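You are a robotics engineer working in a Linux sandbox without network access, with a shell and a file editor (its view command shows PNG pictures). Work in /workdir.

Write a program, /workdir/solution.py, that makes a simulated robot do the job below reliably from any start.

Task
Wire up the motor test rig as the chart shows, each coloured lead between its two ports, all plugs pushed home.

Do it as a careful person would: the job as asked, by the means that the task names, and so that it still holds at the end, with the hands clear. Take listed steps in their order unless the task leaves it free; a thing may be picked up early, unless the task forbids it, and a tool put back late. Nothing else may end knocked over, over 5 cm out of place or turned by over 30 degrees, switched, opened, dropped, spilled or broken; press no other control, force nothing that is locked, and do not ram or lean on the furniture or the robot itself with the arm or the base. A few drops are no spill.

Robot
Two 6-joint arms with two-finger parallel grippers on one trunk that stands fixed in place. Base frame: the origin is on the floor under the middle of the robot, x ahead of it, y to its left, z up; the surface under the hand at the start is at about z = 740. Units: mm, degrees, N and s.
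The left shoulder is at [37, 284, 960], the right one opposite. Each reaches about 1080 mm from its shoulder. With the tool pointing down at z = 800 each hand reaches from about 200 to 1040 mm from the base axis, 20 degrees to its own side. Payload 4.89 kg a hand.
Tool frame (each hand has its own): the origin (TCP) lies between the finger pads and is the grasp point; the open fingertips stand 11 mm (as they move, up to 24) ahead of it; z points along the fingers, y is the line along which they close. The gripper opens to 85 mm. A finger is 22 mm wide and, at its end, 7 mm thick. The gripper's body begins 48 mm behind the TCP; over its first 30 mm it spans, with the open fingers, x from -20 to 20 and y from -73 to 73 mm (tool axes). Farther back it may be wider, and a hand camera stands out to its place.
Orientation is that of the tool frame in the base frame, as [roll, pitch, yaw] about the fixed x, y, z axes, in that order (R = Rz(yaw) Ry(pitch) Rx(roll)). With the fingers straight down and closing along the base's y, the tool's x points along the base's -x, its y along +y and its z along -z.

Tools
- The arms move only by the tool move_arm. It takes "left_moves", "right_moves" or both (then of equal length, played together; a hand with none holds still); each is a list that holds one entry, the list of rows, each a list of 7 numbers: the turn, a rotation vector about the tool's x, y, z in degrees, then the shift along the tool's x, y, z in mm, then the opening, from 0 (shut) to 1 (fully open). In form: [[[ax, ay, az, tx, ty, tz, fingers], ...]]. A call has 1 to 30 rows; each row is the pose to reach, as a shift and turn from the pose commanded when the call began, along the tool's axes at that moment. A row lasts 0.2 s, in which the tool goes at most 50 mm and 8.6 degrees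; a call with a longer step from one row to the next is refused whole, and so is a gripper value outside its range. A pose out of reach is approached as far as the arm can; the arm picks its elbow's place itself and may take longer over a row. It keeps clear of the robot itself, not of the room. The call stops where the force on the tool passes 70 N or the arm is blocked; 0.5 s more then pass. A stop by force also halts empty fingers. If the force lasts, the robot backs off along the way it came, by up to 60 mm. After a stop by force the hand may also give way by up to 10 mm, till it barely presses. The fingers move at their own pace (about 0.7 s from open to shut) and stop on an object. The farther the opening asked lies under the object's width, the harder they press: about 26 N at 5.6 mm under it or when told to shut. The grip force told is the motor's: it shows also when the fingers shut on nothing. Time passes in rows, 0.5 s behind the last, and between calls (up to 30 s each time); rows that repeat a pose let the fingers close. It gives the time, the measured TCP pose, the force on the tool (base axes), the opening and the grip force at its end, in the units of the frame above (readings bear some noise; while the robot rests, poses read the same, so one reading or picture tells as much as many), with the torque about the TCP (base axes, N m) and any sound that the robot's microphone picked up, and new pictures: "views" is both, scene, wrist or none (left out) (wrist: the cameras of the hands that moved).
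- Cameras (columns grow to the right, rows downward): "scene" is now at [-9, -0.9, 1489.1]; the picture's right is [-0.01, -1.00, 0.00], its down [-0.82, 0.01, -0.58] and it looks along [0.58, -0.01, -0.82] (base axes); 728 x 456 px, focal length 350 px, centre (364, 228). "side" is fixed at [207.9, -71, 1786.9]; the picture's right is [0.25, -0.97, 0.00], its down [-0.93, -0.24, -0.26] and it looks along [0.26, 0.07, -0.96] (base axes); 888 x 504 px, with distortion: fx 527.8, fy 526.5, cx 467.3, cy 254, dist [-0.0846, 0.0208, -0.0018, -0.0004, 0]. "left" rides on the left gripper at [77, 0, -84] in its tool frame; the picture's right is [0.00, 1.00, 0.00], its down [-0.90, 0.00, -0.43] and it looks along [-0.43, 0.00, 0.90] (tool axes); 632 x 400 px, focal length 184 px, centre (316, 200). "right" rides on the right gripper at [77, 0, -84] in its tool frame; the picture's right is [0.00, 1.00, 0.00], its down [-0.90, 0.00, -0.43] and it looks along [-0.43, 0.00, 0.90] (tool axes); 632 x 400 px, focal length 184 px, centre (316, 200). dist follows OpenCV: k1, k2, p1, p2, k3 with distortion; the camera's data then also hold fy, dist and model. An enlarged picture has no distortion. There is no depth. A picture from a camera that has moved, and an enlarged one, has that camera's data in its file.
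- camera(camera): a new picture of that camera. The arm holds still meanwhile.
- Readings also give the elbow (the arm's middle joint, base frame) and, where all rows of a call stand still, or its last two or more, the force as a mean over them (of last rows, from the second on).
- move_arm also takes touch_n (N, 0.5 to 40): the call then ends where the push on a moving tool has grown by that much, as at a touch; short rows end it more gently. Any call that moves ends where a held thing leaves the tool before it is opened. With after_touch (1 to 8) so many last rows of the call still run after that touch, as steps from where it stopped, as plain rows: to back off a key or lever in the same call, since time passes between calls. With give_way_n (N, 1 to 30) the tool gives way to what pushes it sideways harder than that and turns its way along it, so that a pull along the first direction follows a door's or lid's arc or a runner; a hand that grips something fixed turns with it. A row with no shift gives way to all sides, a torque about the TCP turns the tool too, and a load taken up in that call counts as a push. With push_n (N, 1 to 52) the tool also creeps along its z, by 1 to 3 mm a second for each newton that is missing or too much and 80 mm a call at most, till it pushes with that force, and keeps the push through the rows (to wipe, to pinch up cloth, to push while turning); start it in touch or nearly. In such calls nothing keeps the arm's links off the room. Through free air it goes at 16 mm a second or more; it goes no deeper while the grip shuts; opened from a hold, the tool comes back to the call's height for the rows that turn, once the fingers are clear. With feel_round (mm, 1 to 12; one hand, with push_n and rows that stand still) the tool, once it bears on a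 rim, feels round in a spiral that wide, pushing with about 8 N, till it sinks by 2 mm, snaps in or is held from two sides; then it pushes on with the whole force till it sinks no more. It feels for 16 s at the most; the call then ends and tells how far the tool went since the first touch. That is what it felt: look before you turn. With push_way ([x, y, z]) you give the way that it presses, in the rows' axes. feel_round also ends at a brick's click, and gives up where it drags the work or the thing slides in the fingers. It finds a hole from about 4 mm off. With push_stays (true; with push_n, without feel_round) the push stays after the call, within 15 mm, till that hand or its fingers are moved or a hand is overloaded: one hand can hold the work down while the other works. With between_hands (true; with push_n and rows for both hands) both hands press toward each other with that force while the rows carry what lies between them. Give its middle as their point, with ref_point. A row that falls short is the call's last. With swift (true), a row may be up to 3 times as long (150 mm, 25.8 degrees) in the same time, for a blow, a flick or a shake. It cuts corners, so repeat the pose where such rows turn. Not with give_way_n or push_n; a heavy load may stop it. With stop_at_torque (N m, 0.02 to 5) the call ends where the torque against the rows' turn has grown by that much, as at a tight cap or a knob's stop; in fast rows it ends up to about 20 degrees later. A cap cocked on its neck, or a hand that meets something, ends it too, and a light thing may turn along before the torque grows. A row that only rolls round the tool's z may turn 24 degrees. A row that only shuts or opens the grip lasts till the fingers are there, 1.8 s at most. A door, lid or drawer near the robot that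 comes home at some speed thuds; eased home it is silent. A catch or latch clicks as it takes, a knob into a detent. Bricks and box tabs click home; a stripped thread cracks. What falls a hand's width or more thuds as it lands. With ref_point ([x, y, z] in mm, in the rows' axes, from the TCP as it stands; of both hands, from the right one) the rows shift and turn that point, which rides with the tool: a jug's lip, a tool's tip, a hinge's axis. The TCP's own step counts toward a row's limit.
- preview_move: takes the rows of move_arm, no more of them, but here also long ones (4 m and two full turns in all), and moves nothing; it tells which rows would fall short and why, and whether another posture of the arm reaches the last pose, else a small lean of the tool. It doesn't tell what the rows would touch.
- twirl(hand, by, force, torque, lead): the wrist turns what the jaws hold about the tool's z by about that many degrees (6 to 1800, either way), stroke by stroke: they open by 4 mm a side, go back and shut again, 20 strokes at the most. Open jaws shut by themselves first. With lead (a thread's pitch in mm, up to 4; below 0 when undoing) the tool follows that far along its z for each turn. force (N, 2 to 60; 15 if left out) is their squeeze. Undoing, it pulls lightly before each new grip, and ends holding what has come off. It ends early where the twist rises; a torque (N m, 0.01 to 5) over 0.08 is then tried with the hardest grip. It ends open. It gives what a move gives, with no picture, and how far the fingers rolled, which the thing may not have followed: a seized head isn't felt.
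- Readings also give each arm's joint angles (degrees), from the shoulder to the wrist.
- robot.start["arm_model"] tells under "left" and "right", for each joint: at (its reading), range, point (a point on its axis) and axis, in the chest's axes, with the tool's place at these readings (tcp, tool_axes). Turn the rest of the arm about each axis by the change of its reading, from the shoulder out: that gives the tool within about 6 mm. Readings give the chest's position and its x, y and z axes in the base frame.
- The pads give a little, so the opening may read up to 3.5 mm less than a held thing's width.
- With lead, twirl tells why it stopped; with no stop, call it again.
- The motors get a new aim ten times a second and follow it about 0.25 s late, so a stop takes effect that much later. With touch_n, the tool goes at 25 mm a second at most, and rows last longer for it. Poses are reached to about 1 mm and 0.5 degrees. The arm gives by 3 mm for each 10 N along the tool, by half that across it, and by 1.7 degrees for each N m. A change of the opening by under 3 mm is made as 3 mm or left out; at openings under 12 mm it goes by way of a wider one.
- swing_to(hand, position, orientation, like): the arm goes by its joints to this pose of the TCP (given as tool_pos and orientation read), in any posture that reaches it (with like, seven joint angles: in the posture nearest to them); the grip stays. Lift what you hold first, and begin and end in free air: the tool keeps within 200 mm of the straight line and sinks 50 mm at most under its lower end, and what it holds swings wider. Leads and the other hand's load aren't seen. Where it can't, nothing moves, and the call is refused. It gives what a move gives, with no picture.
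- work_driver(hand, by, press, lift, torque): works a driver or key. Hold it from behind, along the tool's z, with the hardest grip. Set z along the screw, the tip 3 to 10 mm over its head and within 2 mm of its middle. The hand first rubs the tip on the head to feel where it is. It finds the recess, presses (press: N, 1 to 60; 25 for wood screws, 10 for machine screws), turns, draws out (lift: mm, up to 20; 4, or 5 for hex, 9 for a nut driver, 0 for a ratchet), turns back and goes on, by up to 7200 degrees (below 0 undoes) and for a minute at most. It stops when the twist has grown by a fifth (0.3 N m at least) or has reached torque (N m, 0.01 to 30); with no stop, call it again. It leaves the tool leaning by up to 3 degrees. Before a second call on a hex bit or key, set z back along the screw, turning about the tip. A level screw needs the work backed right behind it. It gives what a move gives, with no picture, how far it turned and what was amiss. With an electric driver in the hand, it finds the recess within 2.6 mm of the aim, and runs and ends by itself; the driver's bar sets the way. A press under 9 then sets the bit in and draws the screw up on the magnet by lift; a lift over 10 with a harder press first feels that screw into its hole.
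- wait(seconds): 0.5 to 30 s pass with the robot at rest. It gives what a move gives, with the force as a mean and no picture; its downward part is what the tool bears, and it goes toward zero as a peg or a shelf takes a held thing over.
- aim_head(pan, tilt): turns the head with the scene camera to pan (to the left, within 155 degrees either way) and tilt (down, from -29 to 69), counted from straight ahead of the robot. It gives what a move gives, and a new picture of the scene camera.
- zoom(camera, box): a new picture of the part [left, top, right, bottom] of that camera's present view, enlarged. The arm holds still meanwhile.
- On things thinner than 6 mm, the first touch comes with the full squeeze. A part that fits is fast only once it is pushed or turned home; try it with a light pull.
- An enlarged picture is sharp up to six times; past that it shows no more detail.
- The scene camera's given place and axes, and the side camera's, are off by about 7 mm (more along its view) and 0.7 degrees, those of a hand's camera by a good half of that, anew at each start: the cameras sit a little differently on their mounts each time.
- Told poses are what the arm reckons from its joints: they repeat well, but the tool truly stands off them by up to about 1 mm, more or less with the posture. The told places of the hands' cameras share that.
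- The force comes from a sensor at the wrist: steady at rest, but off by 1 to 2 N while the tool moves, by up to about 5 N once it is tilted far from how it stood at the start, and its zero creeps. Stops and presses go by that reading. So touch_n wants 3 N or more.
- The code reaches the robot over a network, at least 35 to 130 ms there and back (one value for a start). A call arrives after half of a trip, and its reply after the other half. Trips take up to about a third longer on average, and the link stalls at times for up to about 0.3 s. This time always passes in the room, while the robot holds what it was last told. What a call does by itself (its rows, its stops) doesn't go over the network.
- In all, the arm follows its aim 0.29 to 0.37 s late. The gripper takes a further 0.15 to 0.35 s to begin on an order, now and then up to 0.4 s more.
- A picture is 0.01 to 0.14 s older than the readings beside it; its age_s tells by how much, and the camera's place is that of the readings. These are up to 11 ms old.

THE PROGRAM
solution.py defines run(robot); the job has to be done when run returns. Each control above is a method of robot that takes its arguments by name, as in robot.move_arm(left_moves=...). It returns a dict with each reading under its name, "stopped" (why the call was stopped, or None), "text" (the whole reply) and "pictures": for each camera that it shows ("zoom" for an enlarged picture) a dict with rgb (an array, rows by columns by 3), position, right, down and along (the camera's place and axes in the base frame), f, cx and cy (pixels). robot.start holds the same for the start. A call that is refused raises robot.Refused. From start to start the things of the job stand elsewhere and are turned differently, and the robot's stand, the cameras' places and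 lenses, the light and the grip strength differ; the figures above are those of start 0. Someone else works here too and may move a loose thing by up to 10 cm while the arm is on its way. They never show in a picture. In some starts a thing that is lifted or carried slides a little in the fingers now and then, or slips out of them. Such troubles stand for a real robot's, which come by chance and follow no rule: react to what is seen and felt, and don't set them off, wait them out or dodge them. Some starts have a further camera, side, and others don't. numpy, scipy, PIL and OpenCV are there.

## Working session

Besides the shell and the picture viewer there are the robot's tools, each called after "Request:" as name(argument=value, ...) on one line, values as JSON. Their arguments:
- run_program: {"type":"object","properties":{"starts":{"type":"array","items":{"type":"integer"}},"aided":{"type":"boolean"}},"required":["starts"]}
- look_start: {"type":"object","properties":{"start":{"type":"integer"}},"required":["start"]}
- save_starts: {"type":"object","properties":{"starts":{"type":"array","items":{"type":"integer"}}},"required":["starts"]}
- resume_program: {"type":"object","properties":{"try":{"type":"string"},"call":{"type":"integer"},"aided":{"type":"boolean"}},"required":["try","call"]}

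Start 0 reads:
time: 0.0
left_tool_pos: [520.8, 207.3, 1090.7]
left_orientation: [-180.0, 0.0, -180.0]
left_contact_force: [0.0, 0.0, 0.0]
left_wrist_torque: [0.0, 0.0, 0.0]
left_gripper_width: 85.1
left_grasp_force: 0.1
left_joint angles: [9.5, 0.1, 0.0, 97.5, 97.7, 90.0, 9.4]
left_elbow: [59.8, 412.9, 1385.1]
right_tool_pos: [510.5, -231.2, 1092.2]
right_orientation: [180.0, 0.0, 180.0]
right_contact_force: [0.0, 0.0, 0.0]
right_wrist_torque: [0.0, 0.0, 0.0]
right_gripper_width: 85.1
right_grasp_force: 0.1
right_joint angles: [6.8, -2.6, 0.0, 99.9, 97.4, 90.0, 6.8]
right_elbow: [39.9, -415.1, 1385.1]
chest position: [0.1, 0.1, 960.0]
chest axes: [[1.0, 0.0, 0.0], [0.0, 1.0, 0.0], [0.0, 0.0, 1.0]]
head pan, tilt: [-0.7, 54.8]
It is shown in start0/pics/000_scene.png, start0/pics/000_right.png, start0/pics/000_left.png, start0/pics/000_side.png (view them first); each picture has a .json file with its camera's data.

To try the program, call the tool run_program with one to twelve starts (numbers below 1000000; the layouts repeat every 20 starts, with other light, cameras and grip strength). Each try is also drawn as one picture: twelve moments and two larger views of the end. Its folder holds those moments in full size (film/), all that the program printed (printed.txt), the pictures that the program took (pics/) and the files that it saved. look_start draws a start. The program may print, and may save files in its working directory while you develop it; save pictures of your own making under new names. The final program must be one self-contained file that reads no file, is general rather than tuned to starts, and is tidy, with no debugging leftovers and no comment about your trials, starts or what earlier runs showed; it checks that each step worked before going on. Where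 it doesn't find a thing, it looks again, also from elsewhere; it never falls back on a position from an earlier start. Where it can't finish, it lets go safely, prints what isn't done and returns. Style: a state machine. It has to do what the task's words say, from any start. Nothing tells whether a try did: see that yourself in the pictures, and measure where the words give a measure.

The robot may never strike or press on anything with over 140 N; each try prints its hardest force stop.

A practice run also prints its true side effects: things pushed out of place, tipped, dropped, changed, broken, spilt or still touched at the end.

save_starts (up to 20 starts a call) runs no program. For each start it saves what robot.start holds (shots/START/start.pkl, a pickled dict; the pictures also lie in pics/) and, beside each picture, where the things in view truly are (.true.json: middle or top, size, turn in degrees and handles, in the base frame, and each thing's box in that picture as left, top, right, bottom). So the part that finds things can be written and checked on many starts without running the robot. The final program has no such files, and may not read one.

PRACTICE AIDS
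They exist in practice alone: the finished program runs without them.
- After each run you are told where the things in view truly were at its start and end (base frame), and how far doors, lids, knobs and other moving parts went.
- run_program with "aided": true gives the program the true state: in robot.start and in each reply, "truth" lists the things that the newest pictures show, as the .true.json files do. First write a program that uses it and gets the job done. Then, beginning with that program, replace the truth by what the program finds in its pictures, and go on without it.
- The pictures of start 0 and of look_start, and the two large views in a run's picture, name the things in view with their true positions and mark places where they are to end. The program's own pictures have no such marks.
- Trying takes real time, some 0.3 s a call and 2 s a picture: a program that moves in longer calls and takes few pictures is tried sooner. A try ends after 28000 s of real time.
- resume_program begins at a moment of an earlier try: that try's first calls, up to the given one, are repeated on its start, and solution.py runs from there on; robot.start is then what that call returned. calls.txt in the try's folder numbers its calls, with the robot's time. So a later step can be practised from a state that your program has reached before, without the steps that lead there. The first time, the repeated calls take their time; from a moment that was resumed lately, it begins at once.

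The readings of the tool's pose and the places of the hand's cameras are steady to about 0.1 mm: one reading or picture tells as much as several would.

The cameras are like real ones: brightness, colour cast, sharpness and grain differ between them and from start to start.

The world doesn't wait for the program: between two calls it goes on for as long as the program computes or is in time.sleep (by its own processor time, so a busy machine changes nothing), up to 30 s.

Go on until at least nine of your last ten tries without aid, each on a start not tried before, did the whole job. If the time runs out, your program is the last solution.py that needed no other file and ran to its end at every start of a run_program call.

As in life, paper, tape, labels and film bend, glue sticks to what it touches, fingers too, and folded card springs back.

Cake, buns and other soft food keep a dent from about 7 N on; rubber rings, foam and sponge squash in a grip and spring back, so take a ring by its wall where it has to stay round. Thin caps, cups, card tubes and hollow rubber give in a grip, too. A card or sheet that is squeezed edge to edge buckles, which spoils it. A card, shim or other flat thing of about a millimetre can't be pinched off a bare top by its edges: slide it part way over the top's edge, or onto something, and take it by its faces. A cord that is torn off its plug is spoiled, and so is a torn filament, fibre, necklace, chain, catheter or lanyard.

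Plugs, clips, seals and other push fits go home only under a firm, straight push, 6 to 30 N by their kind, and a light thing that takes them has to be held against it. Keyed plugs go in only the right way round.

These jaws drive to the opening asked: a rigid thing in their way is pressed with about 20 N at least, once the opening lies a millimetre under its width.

```bash
cd /workdir; ls -laR . | head -50; cat start0/pics/*.json; nproc; python3 -V
```

```text
.:
total 16
drwxr-xr-x  4 agent agent 4096 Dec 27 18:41 .
drwxr-xr-x 22 root  root  4096 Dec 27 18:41 ..
drwxr-xr-x  2 agent agent 4096 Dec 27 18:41 pics
drwxr-xr-x  3 agent agent 4096 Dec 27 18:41 start0

./pics:
total 8
drwxr-xr-x 2 agent agent 4096 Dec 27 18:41 .
drwxr-xr-x 4 agent agent 4096 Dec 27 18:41 ..

./start0:
total 12
drwxr-xr-x 3 agent agent 4096 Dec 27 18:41 .
drwxr-xr-x 4 agent agent 4096 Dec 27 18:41 ..
drwxr-xr-x 2 agent agent 4096 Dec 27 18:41 pics

./start0/pics:
total 1788
drwxr-xr-x 2 agent agent   4096 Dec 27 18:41 .
drwxr-xr-x 3 agent agent   4096 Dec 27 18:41 ..
-rw-r--r-- 1 agent agent    191 Jan  1  1970 000_left.json
-rw-r--r-- 1 agent agent 363978 Jan  1  1970 000_left.png
-rw-r--r-- 1 agent agent    195 Jan  1  1970 000_right.json
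-rw-r--r-- 1 agent agent 308814 Jan  1  1970 000_right.png
-rw-r--r-- 1 agent agent    195 Jan  1  1970 000_scene.json
-rw-r--r-- 1 agent agent 432296 Jan  1  1970 000_scene.png
-rw-r--r-- 1 agent agent    274 Jan  1  1970 000_side.json
-rw-r--r-- 1 agent agent 695058 Jan  1  1970 000_side.png
{"position": [444.3, 208.5, 1175.5], "right": [-0.0, 1.0, 0.0006], "down": [0.9022, -0.0003, 0.4314], "along": [0.4314, 0.0006, -0.9022], "f": 184.3, "cx": 316.0, "cy": 200.0, "age_s": 0.028}{"position": [433.6, -230.4, 1177.3], "right": [-0.0001, 1.0, 0.0004], "down": [0.9021, -0.0001, 0.4315], "along": [0.4315, 0.0005, -0.9021], "f": 184.3, "cx": 316.0, "cy": 200.0, "age_s": 0.029}{"position": [-9.0, -0.9, 1489.1], "right": [-0.0115, -0.9999, 0.0], "down": [-0.8172, 0.0094, -0.5762], "along": [0.5762, -0.0066, -0.8173], "f": 350.5, "cx": 364.0, "cy": 228.0, "age_s": 0.041}{"position": [207.9, -71.0, 1786.9], "right": [0.2503, -0.9682, 0.0], "down": [-0.934, -0.2415, -0.2634], "along": [0.255, 0.0659, -0.9647], "f": 527.8, "cx": 467.3, "cy": 254.0, "fy": 526.5, "dist": [-0.0846, 0.0208, -0.0018, -0.0004, 0], "model": "radial", "age_s": 0.026}2
Python 3.13.15
```

View /workdir/start0/pics/000_scene.png

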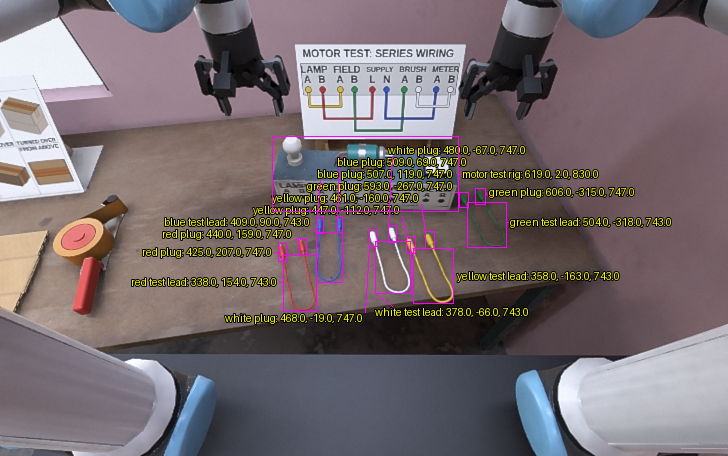

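View /workdir/start0/pics/000_right.png

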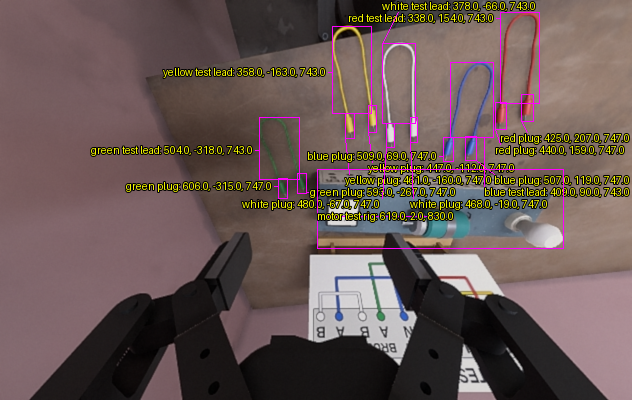

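View /workdir/start0/pics/000_left.png

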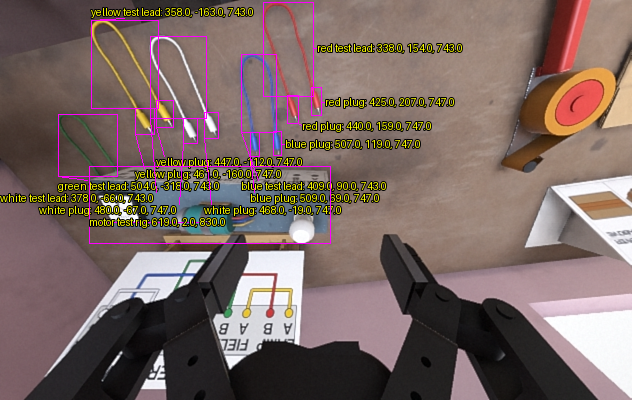

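View /workdir/start0/pics/000_side.png

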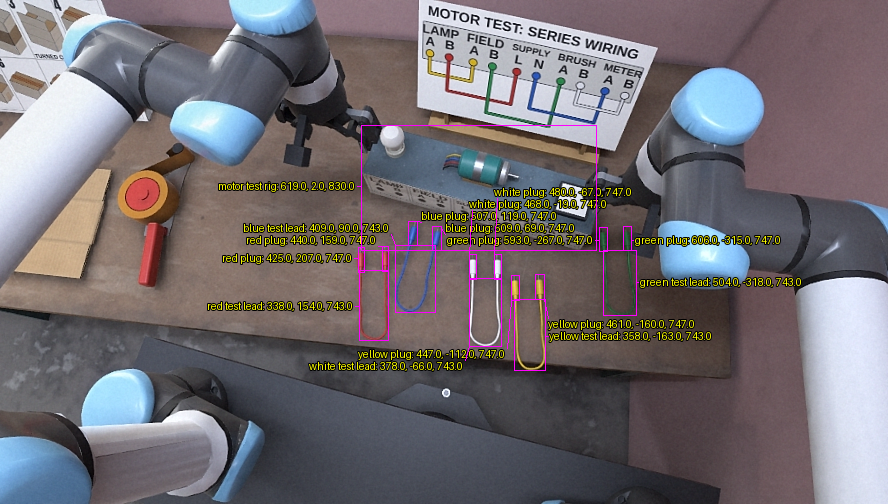

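Request:
save_starts(starts=[0,1,2,3,4,5,6,7,8,9,10,11,12,13,14,15,16,17,18,19])

```text
shots/0: start.pkl, pics/000_scene.true.json, pics/000_right.true.json, pics/000_left.true.json, pics/000_side.true.json
shots/1: start.pkl, pics/000_scene.true.json, pics/000_right.true.json, pics/000_left.true.json, pics/000_side.true.json
shots/2: start.pkl, pics/000_scene.true.json, pics/000_right.true.json, pics/000_left.true.json, pics/000_side.true.json
shots/3: start.pkl, pics/000_scene.true.json, pics/000_right.true.json, pics/000_left.true.json, pics/000_side.true.json
shots/4: start.pkl, pics/000_scene.true.json, pics/000_right.true.json, pics/000_left.true.json, pics/000_side.true.json
shots/5: start.pkl, pics/000_scene.true.json, pics/000_right.true.json, pics/000_left.true.json, pics/000_side.true.json
shots/6: start.pkl, pics/000_scene.true.json, pics/000_right.true.json, pics/000_left.true.json, pics/000_side.true.json
shots/7: start.pkl, pics/000_scene.true.json, pics/000_right.true.json, pics/000_left.true.json, pics/000_side.true.json
shots/8: start.pkl, pics/000_scene.true.json, pics/000_right.true.json, pics/000_left.true.json, pics/000_side.true.json
shots/9: start.pkl, pics/000_scene.true.json, pics/000_right.true.json, pics/000_left.true.json, pics/000_side.true.json
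shots/10: start.pkl, pics/000_scene.true.json, pics/000_right.true.json, pics/000_left.true.json, pics/000_side.true.json
shots/11: start.pkl, pics/000_scene.true.json, pics/000_right.true.json, pics/000_left.true.json, pics/000_side.true.json
shots/12: start.pkl, pics/000_scene.true.json, pics/000_right.true.json, pics/000_left.true.json, pics/000_side.true.json
shots/13: start.pkl, pics/000_scene.true.json, pics/000_right.true.json, pics/000_left.true.json, pics/000_side.true.json
shots/14: start.pkl, pics/000_scene.true.json, pics/000_right.true.json, pics/000_left.true.json, pics/000_side.true.json
shots/15: start.pkl, pics/000_scene.true.json, pics/000_right.true.json, pics/000_left.true.json, pics/000_side.true.json
shots/16: start.pkl, pics/000_scene.true.json, pics/000_right.true.json, pics/000_left.true.json, pics/000_side.true.json
shots/17: start.pkl, pics/000_scene.true.json, pics/000_right.true.json, pics/000_left.true.json, pics/000_side.true.json
shots/18: start.pkl, pics/000_scene.true.json, pics/000_right.true.json, pics/000_left.true.json, pics/000_side.true.json
shots/19: start.pkl, pics/000_scene.true.json, pics/000_right.true.json, pics/000_left.true.json, pics/000_side.true.json
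```

```bash
cd /workdir; ls shots/0 shots/0/pics; cat shots/0/pics/000_scene.true.json; python3 -c "
import pickle
d=pickle.load(open('shots/0/start.pkl','rb'))
for k,v in d.items():
    if k=='pictures':
        for c,p in v.items(): print(c,{a:(b if a!='rgb' else b.shape) for a,b in p.items()})
    else: print(k,repr(v))
"; pip list 2>/dev/null
```

```text
shots/0:
pics
start.pkl

shots/0/pics:
000_left.json
000_left.png
000_left.true.json
000_right.json
000_right.png
000_right.true.json
000_scene.json
000_scene.png
000_scene.true.json
000_side.json
000_side.png
000_side.true.json
{"time_s": 0.0, "things": [{"name": "yellow test lead", "centre": [358.0, -163.0, 743.0], "corners": [[298.0, -162.0, 742.0], [307.0, -198.0, 742.0], [436.0, -167.0, 747.0], [422.0, -119.0, 747.0]], "top_z": 747.0, "box": [413, 248, 453, 303]}, {"name": "yellow plug", "centre": [447.0, -112.0, 747.0], "size": [13.0, 13.0, 51.0], "yaw": -74.0, "tilt": 90, "foot_top_z": [740.0, 753.0], "box": [406, 236, 415, 253]}, {"name": "yellow plug", "centre": [461.0, -160.0, 747.0], "size": [13.0, 13.0, 51.0], "yaw": -74.0, "tilt": 90, "foot_top_z": [740.0, 753.0], "box": [425, 231, 434, 248]}, {"name": "red test lead", "centre": [338.0, 154.0, 743.0], "corners": [[278.0, 154.0, 742.0], [287.0, 118.0, 742.0], [416.0, 152.0, 747.0], [401.0, 200.0, 747.0]], "top_z": 747.0, "box": [283, 255, 316, 311]}, {"name": "red plug", "centre": [425.0, 207.0, 747.0], "size": [13.0, 13.0, 51.0], "yaw": -73.0, "tilt": 90, "foot_top_z": [740.0, 753.0], "box": [278, 243, 286, 261]}, {"name": "red plug", "centre": [440.0, 159.0, 747.0], "size": [13.0, 13.0, 51.0], "yaw": -73.0, "tilt": 90, "foot_top_z": [740.0, 753.0], "box": [298, 238, 306, 255]}, {"name": "green test lead", "centre": [504.0, -318.0, 743.0], "corners": [[450.0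, -309.0, 742.0], [458.0, -352.0, 742.0], [582.0, -322.0, 747.0], [568.0, -274.0, 747.0]], "top_z": 747.0, "box": [467, 202, 506, 247]}, {"name": "green plug", "centre": [593.0, -267.0, 747.0], "size": [13.0, 13.0, 51.0], "yaw": -74.0, "tilt": 90, "foot_top_z": [740.0, 753.0], "box": [459, 192, 468, 207]}, {"name": "green plug", "centre": [606.0, -315.0, 747.0], "size": [13.0, 13.0, 51.0], "yaw": -74.0, "tilt": 90, "foot_top_z": [740.0, 753.0], "box": [475, 188, 485, 204]}, {"name": "blue test lead", "centre": [409.0, 90.0, 743.0], "corners": [[356.0, 107.0, 742.0], [353.0, 71.0, 742.0], [484.0, 68.0, 747.0], [482.0, 118.0, 747.0]], "top_z": 747.0, "box": [316, 232, 342, 282]}, {"name": "blue plug", "centre": [507.0, 119.0, 747.0], "size": [13.0, 13.0, 51.0], "yaw": -88.0, "tilt": 90, "foot_top_z": [740.0, 753.0], "box": [317, 216, 323, 233]}, {"name": "blue plug", "centre": [509.0, 69.0, 747.0], "size": [13.0, 13.0, 51.0], "yaw": -88.0, "tilt": 90, "foot_top_z": [740.0, 753.0], "box": [337, 216, 342, 232]}, {"name": "white test lead", "centre": [378.0, -66.0, 743.0], "corners": [[324.0, -56.0, 742.0], [330.0, -99.0, 742.0], [455.0, -73.0, 747.0], [444.0, -25.0, 747.0]], "top_z": 747.0, "box": [375, 241, 410, 293]}, {"name": "white plug", "centre": [468.0, -19.0, 747.0], "size": [13.0, 13.0, 51.0], "yaw": -77.0, "tilt": 90, "foot_top_z": [740.0, 753.0], "box": [369, 229, 377, 246]}, {"name": "white plug", "centre": [480.0, -67.0, 747.0], "size": [13.0, 13.0, 51.0], "yaw": -77.0, "tilt": 90, "foot_top_z": [740.0, 753.0], "box": [388, 225, 396, 242]}, {"name": "motor test rig", "centre": [619.0, 2.0, 830.0], "size": [460.0, 110.0, 179.0], "yaw": -92.0, "tilt": 0, "foot_top_z": [740.0, 919.0], "box": [272, 136, 458, 211]}]}stopped None
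text 'time: 0.0\nleft_tool_pos: [520.8, 207.3, 1090.7]\nleft_orientation: [-180.0, 0.0, -180.0]\nleft_contact_force: [0.0, 0.0, 0.0]\nleft_wrist_torque: [0.0, 0.0, 0.0]\nleft_gripper_width: 85.1\nleft_grasp_force: 0.1\nleft_joint angles: [9.5, 0.1, 0.0, 97.5, 97.7, 90.0, 9.4]\nleft_elbow: [59.8, 412.9, 1385.1]\nright_tool_pos: [510.5, -231.2, 1092.2]\nright_orientation: [180.0, 0.0, 180.0]\nright_contact_force: [0.0, 0.0, 0.0]\nright_wrist_torque: [0.0, 0.0, 0.0]\nright_gripper_width: 85.1\nright_grasp_force: 0.1\nright_joint angles: [6.8, -2.6, 0.0, 99.9, 97.4, 90.0, 6.8]\nright_elbow: [39.9, -415.1, 1385.1]\nchest position: [0.1, 0.1, 960.0]\nchest axes: [[1.0, 0.0, 0.0], [0.0, 1.0, 0.0], [0.0, 0.0, 1.0]]\nhead pan, tilt: [-0.7, 54.8]'
time 0.0
left_tool_pos [520.8, 207.3, 1090.7]
left_orientation [-180.0, 0.0, -180.0]
left_contact_force [0.0, 0.0, 0.0]
left_wrist_torque [0.0, 0.0, 0.0]
left_gripper_width 85.1
left_grasp_force 0.1
left_joint angles [9.5, 0.1, 0.0, 97.5, 97.7, 90.0, 9.4]
left_elbow [59.8, 412.9, 1385.1]
right_tool_pos [510.5, -231.2, 1092.2]
right_orientation [180.0, 0.0, 180.0]
right_contact_force [0.0, 0.0, 0.0]
right_wrist_torque [0.0, 0.0, 0.0]
right_gripper_width 85.1
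right_grasp_force 0.1
right_joint angles [6.8, -2.6, 0.0, 99.9, 97.4, 90.0, 6.8]
right_elbow [39.9, -415.1, 1385.1]
chest position [0.1, 0.1, 960.0]
chest axes [[1.0, 0.0, 0.0], [0.0, 1.0, 0.0], [0.0, 0.0, 1.0]]
head pan, tilt [-0.7, 54.8]
scene {'position': array([-9.0000e+00, -9.0000e-01,  1.4891e+03]), 'right': array([-0.0115, -0.9999,  0.    ]), 'down': array([-0.8172,  0.0094, -0.5762]), 'along': array([ 0.5762, -0.0066, -0.8173]), 'f': 350.5, 'cx': 364.0, 'cy': 228.0, 'age_s': 0.041, 'rgb': (456, 728, 3)}
right {'position': array([ 433.6, -230.4, 1177.3]), 'right': array([-1.e-04,  1.e+00,  4.e-04]), 'down': array([ 9.021e-01, -1.000e-04,  4.315e-01]), 'along': array([ 4.315e-01,  5.000e-04, -9.021e-01]), 'f': 184.3, 'cx': 316.0, 'cy': 200.0, 'age_s': 0.029, 'rgb': (400, 632, 3)}
left {'position': array([ 444.3,  208.5, 1175.5]), 'right': array([-0.e+00,  1.e+00,  6.e-04]), 'down': array([ 9.022e-01, -3.000e-04,  4.314e-01]), 'along': array([ 4.314e-01,  6.000e-04, -9.022e-01]), 'f': 184.3, 'cx': 316.0, 'cy': 200.0, 'age_s': 0.028, 'rgb': (400, 632, 3)}
side {'position': array([ 207.9,  -71. , 1786.9]), 'right': array([ 0.2503, -0.9682,  0.    ]), 'down': array([-0.934 , -0.2415, -0.2634]), 'along': array([ 0.255 ,  0.0659, -0.9647]), 'f': 527.8, 'cx': 467.3, 'cy': 254.0, 'fy': 526.5, 'dist': array([-0.0846,  0.0208, -0.0018, -0.0004,  0.    ]), 'model': 'radial', 'age_s': 0.026, 'rgb': (504, 888, 3)}
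arm_model {'left': {'at': [9.47, 0.12, 0.0, 97.55, 97.68, 90.01, 9.43], 'range': [[-170.0, 170.0], [-95.0, 112.0], [0.0, 0.0], [2.0, 164.0], [-66.0, 273.0], [-170.0, 170.0], [-175.0, 175.0]], 'point': [[60.0, 420.0, 0.0], [37.3, 283.9, 0.0], [37.3, 283.9, 0.0], [59.8, 412.9, 425.0], [443.0, 349.0, 372.7], [422.1, 223.8, 372.7], [520.7, 207.3, 272.7]], 'axis': [[0.0, 0.0, -1.0], [0.1645, 0.9864, 0.0], [0.0, 0.0, 0.0], [0.1645, 0.9864, 0.0], [-0.1645, -0.9864, 0.0], [0.9864, -0.1645, 0.0002], [-0.0002, -0.0001, 1.0]], 'slides': [False, False, False, False, False, False, False], 'tcp': [520.8, 207.3, 130.7], 'tool_axes': [[-1.0, 0.0007, -0.0002], [0.0007, 1.0, 0.0001], [0.0002, 0.0001, -1.0]]}, 'right': {'at': [6.82, -2.55, 0.0, 99.92, 97.39, 90.0, 6.84], 'range': [[-170.0, 170.0], [-95.0, 112.0], [0.0, 0.0], [2.0, 164.0], [-66.0, 273.0], [-170.0, 170.0], [-175.0, 175.0]], 'point': [[60.0, -420.0, 0.0], [43.6, -283.0, 0.0], [43.6, -283.0, 0.0], [40.4, -415.3, 424.6], [426.4, -369.1, 374.3], [411.3, -243.0, 374.3], [510.6, -231.1, 274.3]], 'axis': [[0.0, 0.0, 1.0], [-0.1188, 0.9929, 0.0], [0.0, 0.0, 0.0], [-0.1188, 0.9929, 0.0], [0.1188, -0.9929, 0.0], [-0.9929, -0.1188, -0.0004], [0.0004, 0.0, -1.0]], 'slides': [False, False, False, False, False, False, False], 'tcp': [510.7, -231.1, 132.3], 'tool_axes': [[-1.0, 0.0002, -0.0004], [0.0002, 1.0, 0.0], [0.0004, 0.0, -1.0]]}}
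```

```bash
cd /workdir; mkdir -p dev out; python3 -c "
import pickle,json,numpy as np,cv2
from PIL import Image
ims=[]
for s in range(20):
    d=pickle.load(open(f'shots/{s}/start.pkl','rb'))
    ims.append(d['pictures']['scene']['rgb'])
    t=json.load(open(f'shots/{s}/pics/000_scene.true.json'))['things']
    print(s,list(d['pictures']),d['head pan, tilt'],d['pictures']['scene']['position'],d['pictures']['scene']['f'],d['pictures']['left']['f'],d['left_tool_pos'],d['right_tool_pos'],d['chest position'])
    for o in t:
        if 'rig' in o['name'] or 'plug' in o['name']: print('   ',o['name'],o['centre'],o['size'],o['yaw'],end=';')
        elif 'lead' not in o['name']: print('OTHER',o)
    print()
for k in range(0,20,4):
    g=np.vstack([np.hstack(ims[k:k+2]),np.hstack(ims[k+2:k+4])])
    Image.fromarray(g).save(f'out/g{k}.png')
"
```

```text
0 ['scene', 'right', 'left', 'side'] [-0.7, 54.8] [-9.0000e+00 -9.0000e-01  1.4891e+03] 350.5 184.3 [520.8, 207.3, 1090.7] [510.5, -231.2, 1092.2] [0.1, 0.1, 960.0]
    yellow plug [447.0, -112.0, 747.0] [13.0, 13.0, 51.0] -74.0;    yellow plug [461.0, -160.0, 747.0] [13.0, 13.0, 51.0] -74.0;    red plug [425.0, 207.0, 747.0] [13.0, 13.0, 51.0] -73.0;    red plug [440.0, 159.0, 747.0] [13.0, 13.0, 51.0] -73.0;    green plug [593.0, -267.0, 747.0] [13.0, 13.0, 51.0] -74.0;    green plug [606.0, -315.0, 747.0] [13.0, 13.0, 51.0] -74.0;    blue plug [507.0, 119.0, 747.0] [13.0, 13.0, 51.0] -88.0;    blue plug [509.0, 69.0, 747.0] [13.0, 13.0, 51.0] -88.0;    white plug [468.0, -19.0, 747.0] [13.0, 13.0, 51.0] -77.0;    white plug [480.0, -67.0, 747.0] [13.0, 13.0, 51.0] -77.0;    motor test rig [619.0, 2.0, 830.0] [460.0, 110.0, 179.0] -92.0;
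1 ['scene', 'right', 'left', 'side'] [-1.5, 50.5] [  -4.2   -2.2 1495.2] 358.2 184.3 [643.7, 303.9, 1098.2] [521.5, -205.7, 1149.7] [0.1, -0.1, 960.2]
    yellow plug [540.0, -69.0, 747.0] [13.0, 13.0, 51.0] -82.0;    yellow plug [547.0, -118.0, 747.0] [13.0, 13.0, 51.0] -83.0;    red plug [569.0, 320.0, 747.0] [13.0, 13.0, 51.0] -92.0;    red plug [567.0, 270.0, 747.0] [13.0, 13.0, 51.0] -92.0;    green plug [507.0, -165.0, 747.0] [13.0, 13.0, 51.0] -64.0;    green plug [529.0, -210.0, 747.0] [13.0, 13.0, 51.0] -64.0;    blue plug [569.0, 190.0, 747.0] [13.0, 13.0, 51.0] -92.0;    blue plug [568.0, 140.0, 747.0] [13.0, 13.0, 51.0] -92.0;    white plug [550.0, 66.0, 747.0] [13.0, 13.0, 51.0] -97.0;    white plug [544.0, 16.0, 747.0] [13.0, 13.0, 51.0] -97.0;OTHER {'name': 'wiring chart', 'centre': [877.0, 166.0, 890.0], 'size': [420.0, 120.0, 299.0], 'yaw': -79.0, 'tilt': 0, 'foot_top_z': [740.0, 1039.0], 'box': [204, 64, 371, 188]}

2 ['scene', 'right', 'left', 'side'] [15.8, 54.1] [ -11.1   21.2 1490.1] 377.5 184.3 [603.7, 213.6, 1126.5] [533.2, -172.9, 1182.4] [0.1, 0.1, 960.0]
    yellow plug [503.0, -59.0, 747.0] [13.0, 13.0, 51.0] -87.0;    yellow plug [506.0, -109.0, 747.0] [13.0, 13.0, 51.0] -87.0;    red plug [546.0, 270.0, 747.0] [13.0, 13.0, 51.0] -103.0;    red plug [535.0, 221.0, 747.0] [13.0, 13.0, 51.0] -103.0;    green plug [552.0, -144.0, 747.0] [13.0, 13.0, 51.0] -79.0;    green plug [562.0, -193.0, 747.0] [13.0, 13.0, 51.0] -79.0;    blue plug [493.0, 168.0, 747.0] [13.0, 13.0, 51.0] -102.0;    blue plug [483.0, 119.0, 747.0] [13.0, 13.0, 51.0] -102.0;    white plug [520.0, 33.0, 747.0] [13.0, 13.0, 51.0] -77.0;    white plug [531.0, -16.0, 747.0] [13.0, 13.0, 51.0] -77.0;    motor test rig [681.0, 44.0, 830.0] [460.0, 110.0, 179.0] -81.0;
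3 ['scene', 'right', 'left', 'side'] [-0.7, 52.6] [-6.5000e+00 -1.0000e+00  1.4923e+03] 359.0 184.3 [541.7, 146.5, 1134.6] [483.3, -283.8, 1142.0] [0.2, -0.0, 960.1]
    yellow plug [583.0, -163.0, 747.0] [13.0, 13.0, 51.0] -68.0;    yellow plug [602.0, -209.0, 747.0] [13.0, 13.0, 51.0] -68.0;    red plug [472.0, 109.0, 747.0] [13.0, 13.0, 51.0] -103.0;    red plug [460.0, 60.0, 747.0] [13.0, 13.0, 51.0] -103.0;    green plug [633.0, -303.0, 747.0] [13.0, 13.0, 51.0] -96.0;    green plug [627.0, -353.0, 747.0] [13.0, 13.0, 51.0] -96.0;    blue plug [586.0, 78.0, 747.0] [13.0, 13.0, 51.0] -83.0;    blue plug [593.0, 29.0, 747.0] [13.0, 13.0, 51.0] -83.0;    white plug [574.0, -48.0, 747.0] [13.0, 13.0, 51.0] -83.0;    white plug [580.0, -98.0, 747.0] [13.0, 13.0, 51.0] -83.0;    motor test rig [731.0, -56.0, 830.0] [460.0, 110.0, 179.0] -81.0;
4 ['scene', 'right', 'left', 'side'] [-3.8, 54.2] [  -8.4   -5.1 1490.1] 339.4 184.3 [644.2, 355.8, 1086.5] [514.9, -221.9, 1162.2] [0.1, 0.0, 960.1]
    yellow plug [532.0, -59.0, 747.0] [13.0, 13.0, 51.0] -82.0;    yellow plug [539.0, -109.0, 747.0] [13.0, 13.0, 51.0] -82.0;    red plug [481.0, 246.0, 747.0] [13.0, 13.0, 51.0] -105.0;    red plug [468.0, 197.0, 747.0] [13.0, 13.0, 51.0] -105.0;    green plug [549.0, -198.0, 747.0] [13.0, 13.0, 51.0] -83.0;    green plug [554.0, -247.0, 747.0] [13.0, 13.0, 51.0] -83.0;    blue plug [521.0, 144.0, 747.0] [13.0, 13.0, 51.0] -94.0;    blue plug [517.0, 94.0, 747.0] [13.0, 13.0, 51.0] -94.0;    white plug [530.0, 47.0, 747.0] [13.0, 13.0, 51.0] -107.0;    white plug [516.0, -1.0, 747.0] [13.0, 13.0, 51.0] -107.0;    motor test rig [681.0, 44.0, 830.0] [460.0, 110.0, 179.0] -81.0;
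5 ['scene', 'right', 'left', 'side'] [-10.5, 51.5] [  -6.7  -14.7 1493.7] 302.8 184.3 [528.5, 184.8, 1139.8] [519.0, -319.8, 1160.9] [0.0, -0.1, 960.0]
    yellow plug [602.0, -112.0, 747.0] [13.0, 13.0, 51.0] -69.0;    yellow plug [620.0, -158.0, 747.0] [13.0, 13.0, 51.0] -69.0;    red plug [542.0, 194.0, 747.0] [13.0, 13.0, 51.0] -84.0;    red plug [548.0, 145.0, 747.0] [13.0, 13.0, 51.0] -84.0;    green plug [658.0, -254.0, 747.0] [13.0, 13.0, 51.0] -69.0;    green plug [676.0, -301.0, 747.0] [13.0, 13.0, 51.0] -69.0;    blue plug [646.0, 104.0, 747.0] [13.0, 13.0, 51.0] -114.0;    blue plug [625.0, 59.0, 747.0] [13.0, 13.0, 51.0] -114.0;    white plug [642.0, -1.0, 747.0] [13.0, 13.0, 51.0] -82.0;    white plug [649.0, -50.0, 747.0] [13.0, 13.0, 51.0] -82.0;
6 ['scene', 'right', 'left', 'side'] [-17.2, 56.9] [ -14.7  -22.1 1486.4] 334.0 184.3 [465.2, 90.9, 1162.1] [492.8, -268.1, 1170.9] [-0.1, -0.1, 960.0]
    yellow plug [483.0, -138.0, 747.0] [13.0, 13.0, 51.0] -86.0;    yellow plug [486.0, -188.0, 747.0] [13.0, 13.0, 51.0] -86.0;    red plug [444.0, 133.0, 747.0] [13.0, 13.0, 51.0] -50.0;    red plug [472.0, 100.0, 747.0] [13.0, 13.0, 51.0] -49.0;    green plug [483.0, -279.0, 747.0] [13.0, 13.0, 51.0] -54.0;    green plug [512.0, -320.0, 747.0] [13.0, 13.0, 51.0] -54.0;    blue plug [444.0, 52.0, 747.0] [13.0, 13.0, 51.0] -88.0;    blue plug [441.0, -13.0, 747.0] [13.0, 13.0, 51.0] -101.0;    white plug [494.0, -39.0, 747.0] [13.0, 13.0, 51.0] -92.0;    white plug [492.0, -89.0, 747.0] [13.0, 13.0, 51.0] -92.0;    motor test rig [634.0, -40.0, 830.0] [460.0, 110.0, 179.0] -84.0;
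7 ['scene', 'right', 'left', 'side'] [11.9, 49.5] [  -5.    17.1 1496.6] 352.5 184.3 [526.0, 193.9, 1176.6] [641.7, -224.9, 1083.8] [-0.0, 0.0, 960.0]
    yellow plug [614.0, -40.0, 747.0] [13.0, 13.0, 51.0] -81.0;    yellow plug [622.0, -89.0, 747.0] [13.0, 13.0, 51.0] -81.0;    red plug [649.0, 332.0, 747.0] [13.0, 13.0, 51.0] -107.0;    red plug [634.0, 284.0, 747.0] [13.0, 13.0, 51.0] -107.0;    green plug [673.0, -188.0, 747.0] [13.0, 13.0, 51.0] -102.0;    green plug [663.0, -237.0, 747.0] [13.0, 13.0, 51.0] -102.0;    blue plug [646.0, 199.0, 747.0] [13.0, 13.0, 51.0] -99.0;    blue plug [638.0, 150.0, 747.0] [13.0, 13.0, 51.0] -99.0;    white plug [637.0, 71.0, 747.0] [13.0, 13.0, 51.0] -80.0;    white plug [646.0, 22.0, 747.0] [13.0, 13.0, 51.0] -80.0;    motor test rig [781.0, 44.0, 830.0] [460.0, 110.0, 179.0] -81.0;
8 ['scene', 'right', 'left', 'side'] [0.1, 51.9] [-5.7000e+00  1.0000e-01  1.4932e+03] 272.7 184.3 [519.8, 210.3, 1145.3] [510.9, -230.8, 1116.2] [0.0, -0.0, 960.0]
    yellow plug [538.0, -52.0, 747.0] [13.0, 13.0, 51.0] -68.0;    yellow plug [556.0, -98.0, 747.0] [13.0, 13.0, 51.0] -68.0;    red plug [498.0, 271.0, 747.0] [13.0, 13.0, 51.0] -109.0;    red plug [481.0, 223.0, 747.0] [13.0, 13.0, 51.0] -109.0;    green plug [595.0, -222.0, 747.0] [13.0, 13.0, 51.0] -55.0;    green plug [623.0, -263.0, 747.0] [13.0, 13.0, 51.0] -55.0;    blue plug [484.0, 145.0, 747.0] [13.0, 13.0, 51.0] -73.0;    blue plug [498.0, 97.0, 747.0] [13.0, 13.0, 51.0] -73.0;    white plug [529.0, 43.0, 747.0] [13.0, 13.0, 51.0] -60.0;    white plug [554.0, 0.0, 747.0] [13.0, 13.0, 51.0] -60.0;    motor test rig [684.0, 56.0, 830.0] [460.0, 110.0, 179.0] -85.0;
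9 ['scene', 'right', 'left', 'side'] [4.4, 51.5] [  -5.6    6.2 1493.6] 306.8 184.3 [507.7, 237.4, 1188.4] [521.4, -204.2, 1123.1] [0.0, 0.1, 960.0]
    yellow plug [534.0, -37.0, 747.0] [13.0, 13.0, 51.0] -86.0;    yellow plug [538.0, -87.0, 747.0] [13.0, 13.0, 51.0] -86.0;    red plug [496.0, 251.0, 747.0] [13.0, 13.0, 51.0] -90.0;    red plug [495.0, 201.0, 747.0] [13.0, 13.0, 51.0] -90.0;    green plug [675.0, -211.0, 747.0] [13.0, 13.0, 51.0] -112.0;    green plug [656.0, -257.0, 747.0] [13.0, 13.0, 51.0] -112.0;    blue plug [555.0, 148.0, 747.0] [13.0, 13.0, 51.0] -102.0;    blue plug [545.0, 99.0, 747.0] [13.0, 13.0, 51.0] -102.0;    white plug [535.0, 46.0, 747.0] [13.0, 13.0, 51.0] -96.0;    white plug [529.0, -4.0, 747.0] [13.0, 13.0, 51.0] -96.0;
10 ['scene', 'right', 'left', 'side'] [0.4, 49.1] [-2.9000e+00  6.0000e-01  1.4972e+03] 365.2 184.3 [651.9, 264.3, 1103.5] [598.1, -252.6, 1130.2] [-0.1, 0.0, 959.8]
    yellow plug [609.0, -111.0, 747.0] [13.0, 13.0, 51.0] -85.0;    yellow plug [613.0, -161.0, 747.0] [13.0, 13.0, 51.0] -85.0;    red plug [599.0, 265.0, 747.0] [13.0, 13.0, 51.0] -93.0;    red plug [596.0, 215.0, 747.0] [13.0, 13.0, 51.0] -93.0;    green plug [568.0, -225.0, 747.0] [13.0, 13.0, 51.0] -53.0;    green plug [598.0, -265.0, 747.0] [13.0, 13.0, 51.0] -53.0;    blue plug [575.0, 102.0, 747.0] [13.0, 13.0, 51.0] -73.0;    blue plug [590.0, 54.0, 747.0] [13.0, 13.0, 51.0] -73.0;    white plug [573.0, 5.0, 747.0] [13.0, 13.0, 51.0] -84.0;    white plug [578.0, -44.0, 747.0] [13.0, 13.0, 51.0] -84.0;    motor test rig [731.0, -6.0, 830.0] [460.0, 110.0, 179.0] -81.0;
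11 ['scene', 'right', 'left', 'side'] [-6.5, 55.0] [  -9.7   -8.7 1488.9] 272.6 184.3 [551.5, 244.3, 1172.3] [517.1, -216.5, 1164.7] [-0.0, 0.0, 959.9]
    yellow plug [513.0, -55.0, 747.0] [13.0, 13.0, 51.0] -97.0;    yellow plug [506.0, -105.0, 747.0] [13.0, 13.0, 51.0] -97.0;    red plug [437.0, 234.0, 747.0] [13.0, 13.0, 51.0] -91.0;    red plug [437.0, 184.0, 747.0] [13.0, 13.0, 51.0] -91.0;    green plug [570.0, -207.0, 747.0] [13.0, 13.0, 51.0] -72.0;    green plug [586.0, -255.0, 747.0] [13.0, 13.0, 51.0] -72.0;    blue plug [489.0, 135.0, 747.0] [13.0, 13.0, 51.0] -77.0;    blue plug [501.0, 86.0, 747.0] [13.0, 13.0, 51.0] -77.0;    white plug [507.0, 28.0, 747.0] [13.0, 13.0, 51.0] -88.0;    white plug [508.0, -22.0, 747.0] [13.0, 13.0, 51.0] -88.0;    motor test rig [683.0, 61.0, 830.0] [460.0, 110.0, 179.0] -83.0;
12 ['scene', 'right', 'left', 'side'] [3.8, 46.8] [-7.0000e-01  5.8000e+00  1.5005e+03] 302.5 184.3 [627.9, 248.7, 1112.8] [542.3, -263.5, 1107.7] [0.0, 0.1, 960.1]
    yellow plug [643.0, -70.0, 747.0] [13.0, 13.0, 51.0] -77.0;    yellow plug [645.0, -116.0, 747.0] [13.0, 13.0, 51.0] -79.0;    red plug [618.0, 318.0, 747.0] [13.0, 13.0, 51.0] -57.0;    red plug [645.0, 276.0, 747.0] [13.0, 13.0, 51.0] -57.0;    green plug [620.0, -175.0, 747.0] [13.0, 13.0, 51.0] -87.0;    green plug [629.0, -217.0, 747.0] [13.0, 13.0, 51.0] -86.0;    blue plug [626.0, 136.0, 747.0] [13.0, 13.0, 51.0] -113.0;    blue plug [607.0, 90.0, 747.0] [13.0, 13.0, 51.0] -113.0;    white plug [638.0, 41.0, 747.0] [13.0, 13.0, 51.0] -91.0;    white plug [637.0, -9.0, 747.0] [13.0, 13.0, 51.0] -91.0;    motor test rig [795.0, 36.0, 830.0] [460.0, 110.0, 179.0] -93.0;
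13 ['scene', 'right', 'left', 'side'] [-7.4, 55.0] [  -9.8   -9.8 1489. ] 334.8 184.3 [546.5, 125.2, 1115.5] [505.6, -380.6, 1175.7] [-0.1, 0.1, 960.1]
    yellow plug [471.0, -156.0, 747.0] [13.0, 13.0, 51.0] -99.0;    yellow plug [463.0, -205.0, 747.0] [13.0, 13.0, 51.0] -99.0;    red plug [448.0, 200.0, 747.0] [13.0, 13.0, 51.0] -92.0;    red plug [447.0, 150.0, 747.0] [13.0, 13.0, 51.0] -92.0;    green plug [537.0, -310.0, 747.0] [13.0, 13.0, 51.0] -54.0;    green plug [566.0, -350.0, 747.0] [13.0, 13.0, 51.0] -54.0;    blue plug [475.0, 44.0, 747.0] [13.0, 13.0, 51.0] -83.0;    blue plug [481.0, -6.0, 747.0] [13.0, 13.0, 51.0] -83.0;    white plug [479.0, -57.0, 747.0] [13.0, 13.0, 51.0] -81.0;    white plug [486.0, -106.0, 747.0] [13.0, 13.0, 51.0] -81.0;    motor test rig [631.0, -56.0, 830.0] [460.0, 110.0, 179.0] -81.0;
14 ['scene', 'right', 'left', 'side'] [-1.2, 49.3] [  -3.1   -1.8 1496.9] 300.4 184.3 [490.2, 271.4, 1138.3] [496.1, -260.3, 1178.5] [0.0, -0.0, 960.0]
    yellow plug [632.0, -75.0, 747.0] [13.0, 13.0, 51.0] -109.0;    yellow plug [625.0, -111.0, 747.0] [13.0, 13.0, 51.0] -103.0;    red plug [565.0, 295.0, 747.0] [13.0, 13.0, 51.0] -69.0;    red plug [583.0, 248.0, 747.0] [13.0, 13.0, 51.0] -69.0;    green plug [565.0, -163.0, 747.0] [13.0, 13.0, 51.0] -84.0;    green plug [569.0, -213.0, 747.0] [13.0, 13.0, 51.0] -84.0;    blue plug [610.0, 137.0, 747.0] [13.0, 13.0, 51.0] -70.0;    blue plug [627.0, 90.0, 747.0] [13.0, 13.0, 51.0] -70.0;    white plug [619.0, 28.0, 747.0] [13.0, 13.0, 51.0] -89.0;    white plug [619.0, -7.0, 747.0] [13.0, 13.0, 51.0] -82.0;
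15 ['scene', 'right', 'left', 'side'] [6.0, 52.4] [  -6.8    8.3 1492.5] 345.3 184.3 [571.9, 269.0, 1089.9] [607.8, -300.8, 1165.1] [-0.1, -0.0, 960.0]
    yellow plug [490.0, -47.0, 748.0] [13.0, 13.0, 51.0] 119.0;    yellow plug [500.0, -97.0, 747.0] [13.0, 13.0, 51.0] 78.0;    red plug [483.0, 290.0, 747.0] [13.0, 13.0, 51.0] -98.0;    red plug [476.0, 240.0, 747.0] [13.0, 13.0, 51.0] -98.0;    green plug [544.0, -194.0, 747.0] [13.0, 13.0, 51.0] -108.0;    green plug [527.0, -240.0, 747.0] [13.0, 13.0, 51.0] -111.0;    blue plug [512.0, 169.0, 747.0] [13.0, 13.0, 51.0] -72.0;    blue plug [504.0, 109.0, 747.0] [13.0, 13.0, 51.0] -74.0;    white plug [541.0, 39.0, 747.0] [13.0, 13.0, 51.0] -116.0;    white plug [533.0, 1.0, 747.0] [13.0, 13.0, 51.0] -110.0;    motor test rig [681.0, 44.0, 830.0] [460.0, 110.0, 179.0] -81.0;
16 ['scene', 'right', 'left', 'side'] [14.9, 55.2] [ -12.    19.7 1488.7] 340.1 184.3 [517.0, 217.3, 1136.2] [585.8, -272.7, 1092.6] [0.1, 0.1, 960.0]
    yellow plug [564.0, -50.0, 747.0] [13.0, 13.0, 51.0] -87.0;    yellow plug [567.0, -100.0, 747.0] [13.0, 13.0, 51.0] -87.0;    red plug [552.0, 307.0, 747.0] [13.0, 13.0, 51.0] -103.0;    red plug [540.0, 258.0, 747.0] [13.0, 13.0, 51.0] -103.0;    green plug [513.0, -148.0, 747.0] [13.0, 13.0, 51.0] -100.0;    green plug [504.0, -197.0, 747.0] [13.0, 13.0, 51.0] -100.0;    blue plug [517.0, 173.0, 747.0] [13.0, 13.0, 51.0] -72.0;    blue plug [532.0, 125.0, 747.0] [13.0, 13.0, 51.0] -72.0;    white plug [547.0, 60.0, 747.0] [13.0, 13.0, 51.0] -79.0;    white plug [556.0, 11.0, 747.0] [13.0, 13.0, 51.0] -79.0;    motor test rig [700.0, 34.0, 830.0] [460.0, 110.0, 179.0] -86.0;
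17 ['scene', 'right', 'left', 'side'] [5.5, 52.1] [  -6.4    7.7 1492.9] 280.1 184.3 [623.5, 338.5, 1132.3] [557.2, -231.5, 1178.2] [0.0, 0.0, 959.9]
    yellow plug [524.0, -67.0, 747.0] [13.0, 13.0, 51.0] -58.0;    yellow plug [550.0, -109.0, 747.0] [13.0, 13.0, 51.0] -58.0;    red plug [516.0, 301.0, 747.0] [13.0, 13.0, 51.0] -75.0;    red plug [529.0, 253.0, 747.0] [13.0, 13.0, 51.0] -75.0;    green plug [607.0, -220.0, 747.0] [13.0, 13.0, 51.0] -105.0;    green plug [594.0, -268.0, 747.0] [13.0, 13.0, 51.0] -105.0;    blue plug [522.0, 177.0, 747.0] [13.0, 13.0, 51.0] -74.0;    blue plug [536.0, 128.0, 747.0] [13.0, 13.0, 51.0] -74.0;    white plug [510.0, 49.0, 747.0] [13.0, 13.0, 51.0] -75.0;    white plug [523.0, 0.0, 747.0] [13.0, 13.0, 51.0] -75.0;    motor test rig [670.0, 67.0, 830.0] [460.0, 110.0, 179.0] -85.0;
18 ['scene', 'right', 'left', 'side'] [-6.3, 53.7] [  -8.2   -8.6 1490.7] 347.1 184.3 [458.6, 121.3, 1178.5] [493.7, -265.3, 1085.0] [0.1, 0.1, 960.1]
    yellow plug [546.0, -90.0, 747.0] [13.0, 13.0, 51.0] -80.0;    yellow plug [555.0, -139.0, 747.0] [13.0, 13.0, 51.0] -80.0;    red plug [429.0, 185.0, 747.0] [13.0, 13.0, 51.0] -62.0;    red plug [452.0, 141.0, 747.0] [13.0, 13.0, 51.0] -62.0;    green plug [632.0, -275.0, 747.0] [13.0, 13.0, 51.0] -100.0;    green plug [623.0, -324.0, 747.0] [13.0, 13.0, 51.0] -100.0;    blue plug [536.0, 107.0, 747.0] [13.0, 13.0, 51.0] -78.0;    blue plug [548.0, 59.0, 747.0] [13.0, 13.0, 51.0] -79.0;    white plug [512.0, 9.0, 747.0] [13.0, 13.0, 51.0] -94.0;    white plug [505.0, -40.0, 747.0] [13.0, 13.0, 51.0] -98.0;    motor test rig [681.0, -6.0, 830.0] [460.0, 110.0, 179.0] -81.0;
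19 ['scene', 'right', 'left', 'side'] [5.0, 51.6] [  -5.7    7.  1493.7] 335.8 184.3 [510.8, 231.4, 1155.3] [533.5, -172.1, 1181.4] [0.0, -0.0, 960.1]
    yellow plug [547.0, -53.0, 747.0] [13.0, 13.0, 51.0] -91.0;    yellow plug [546.0, -103.0, 747.0] [13.0, 13.0, 51.0] -91.0;    red plug [512.0, 313.0, 747.0] [13.0, 13.0, 51.0] -58.0;    red plug [539.0, 268.0, 747.0] [13.0, 13.0, 51.0] -58.0;    green plug [645.0, -226.0, 747.0] [13.0, 13.0, 51.0] -110.0;    green plug [628.0, -273.0, 747.0] [13.0, 13.0, 51.0] -110.0;    blue plug [546.0, 177.0, 747.0] [13.0, 13.0, 51.0] -111.0;    blue plug [534.0, 148.0, 747.0] [13.0, 13.0, 51.0] -105.0;    white plug [519.0, 38.0, 747.0] [13.0, 13.0, 51.0] -91.0;    white plug [518.0, -12.0, 747.0] [13.0, 13.0, 51.0] -91.0;    motor test rig [685.0, 65.0, 830.0] [460.0, 110.0, 179.0] -86.0;
```

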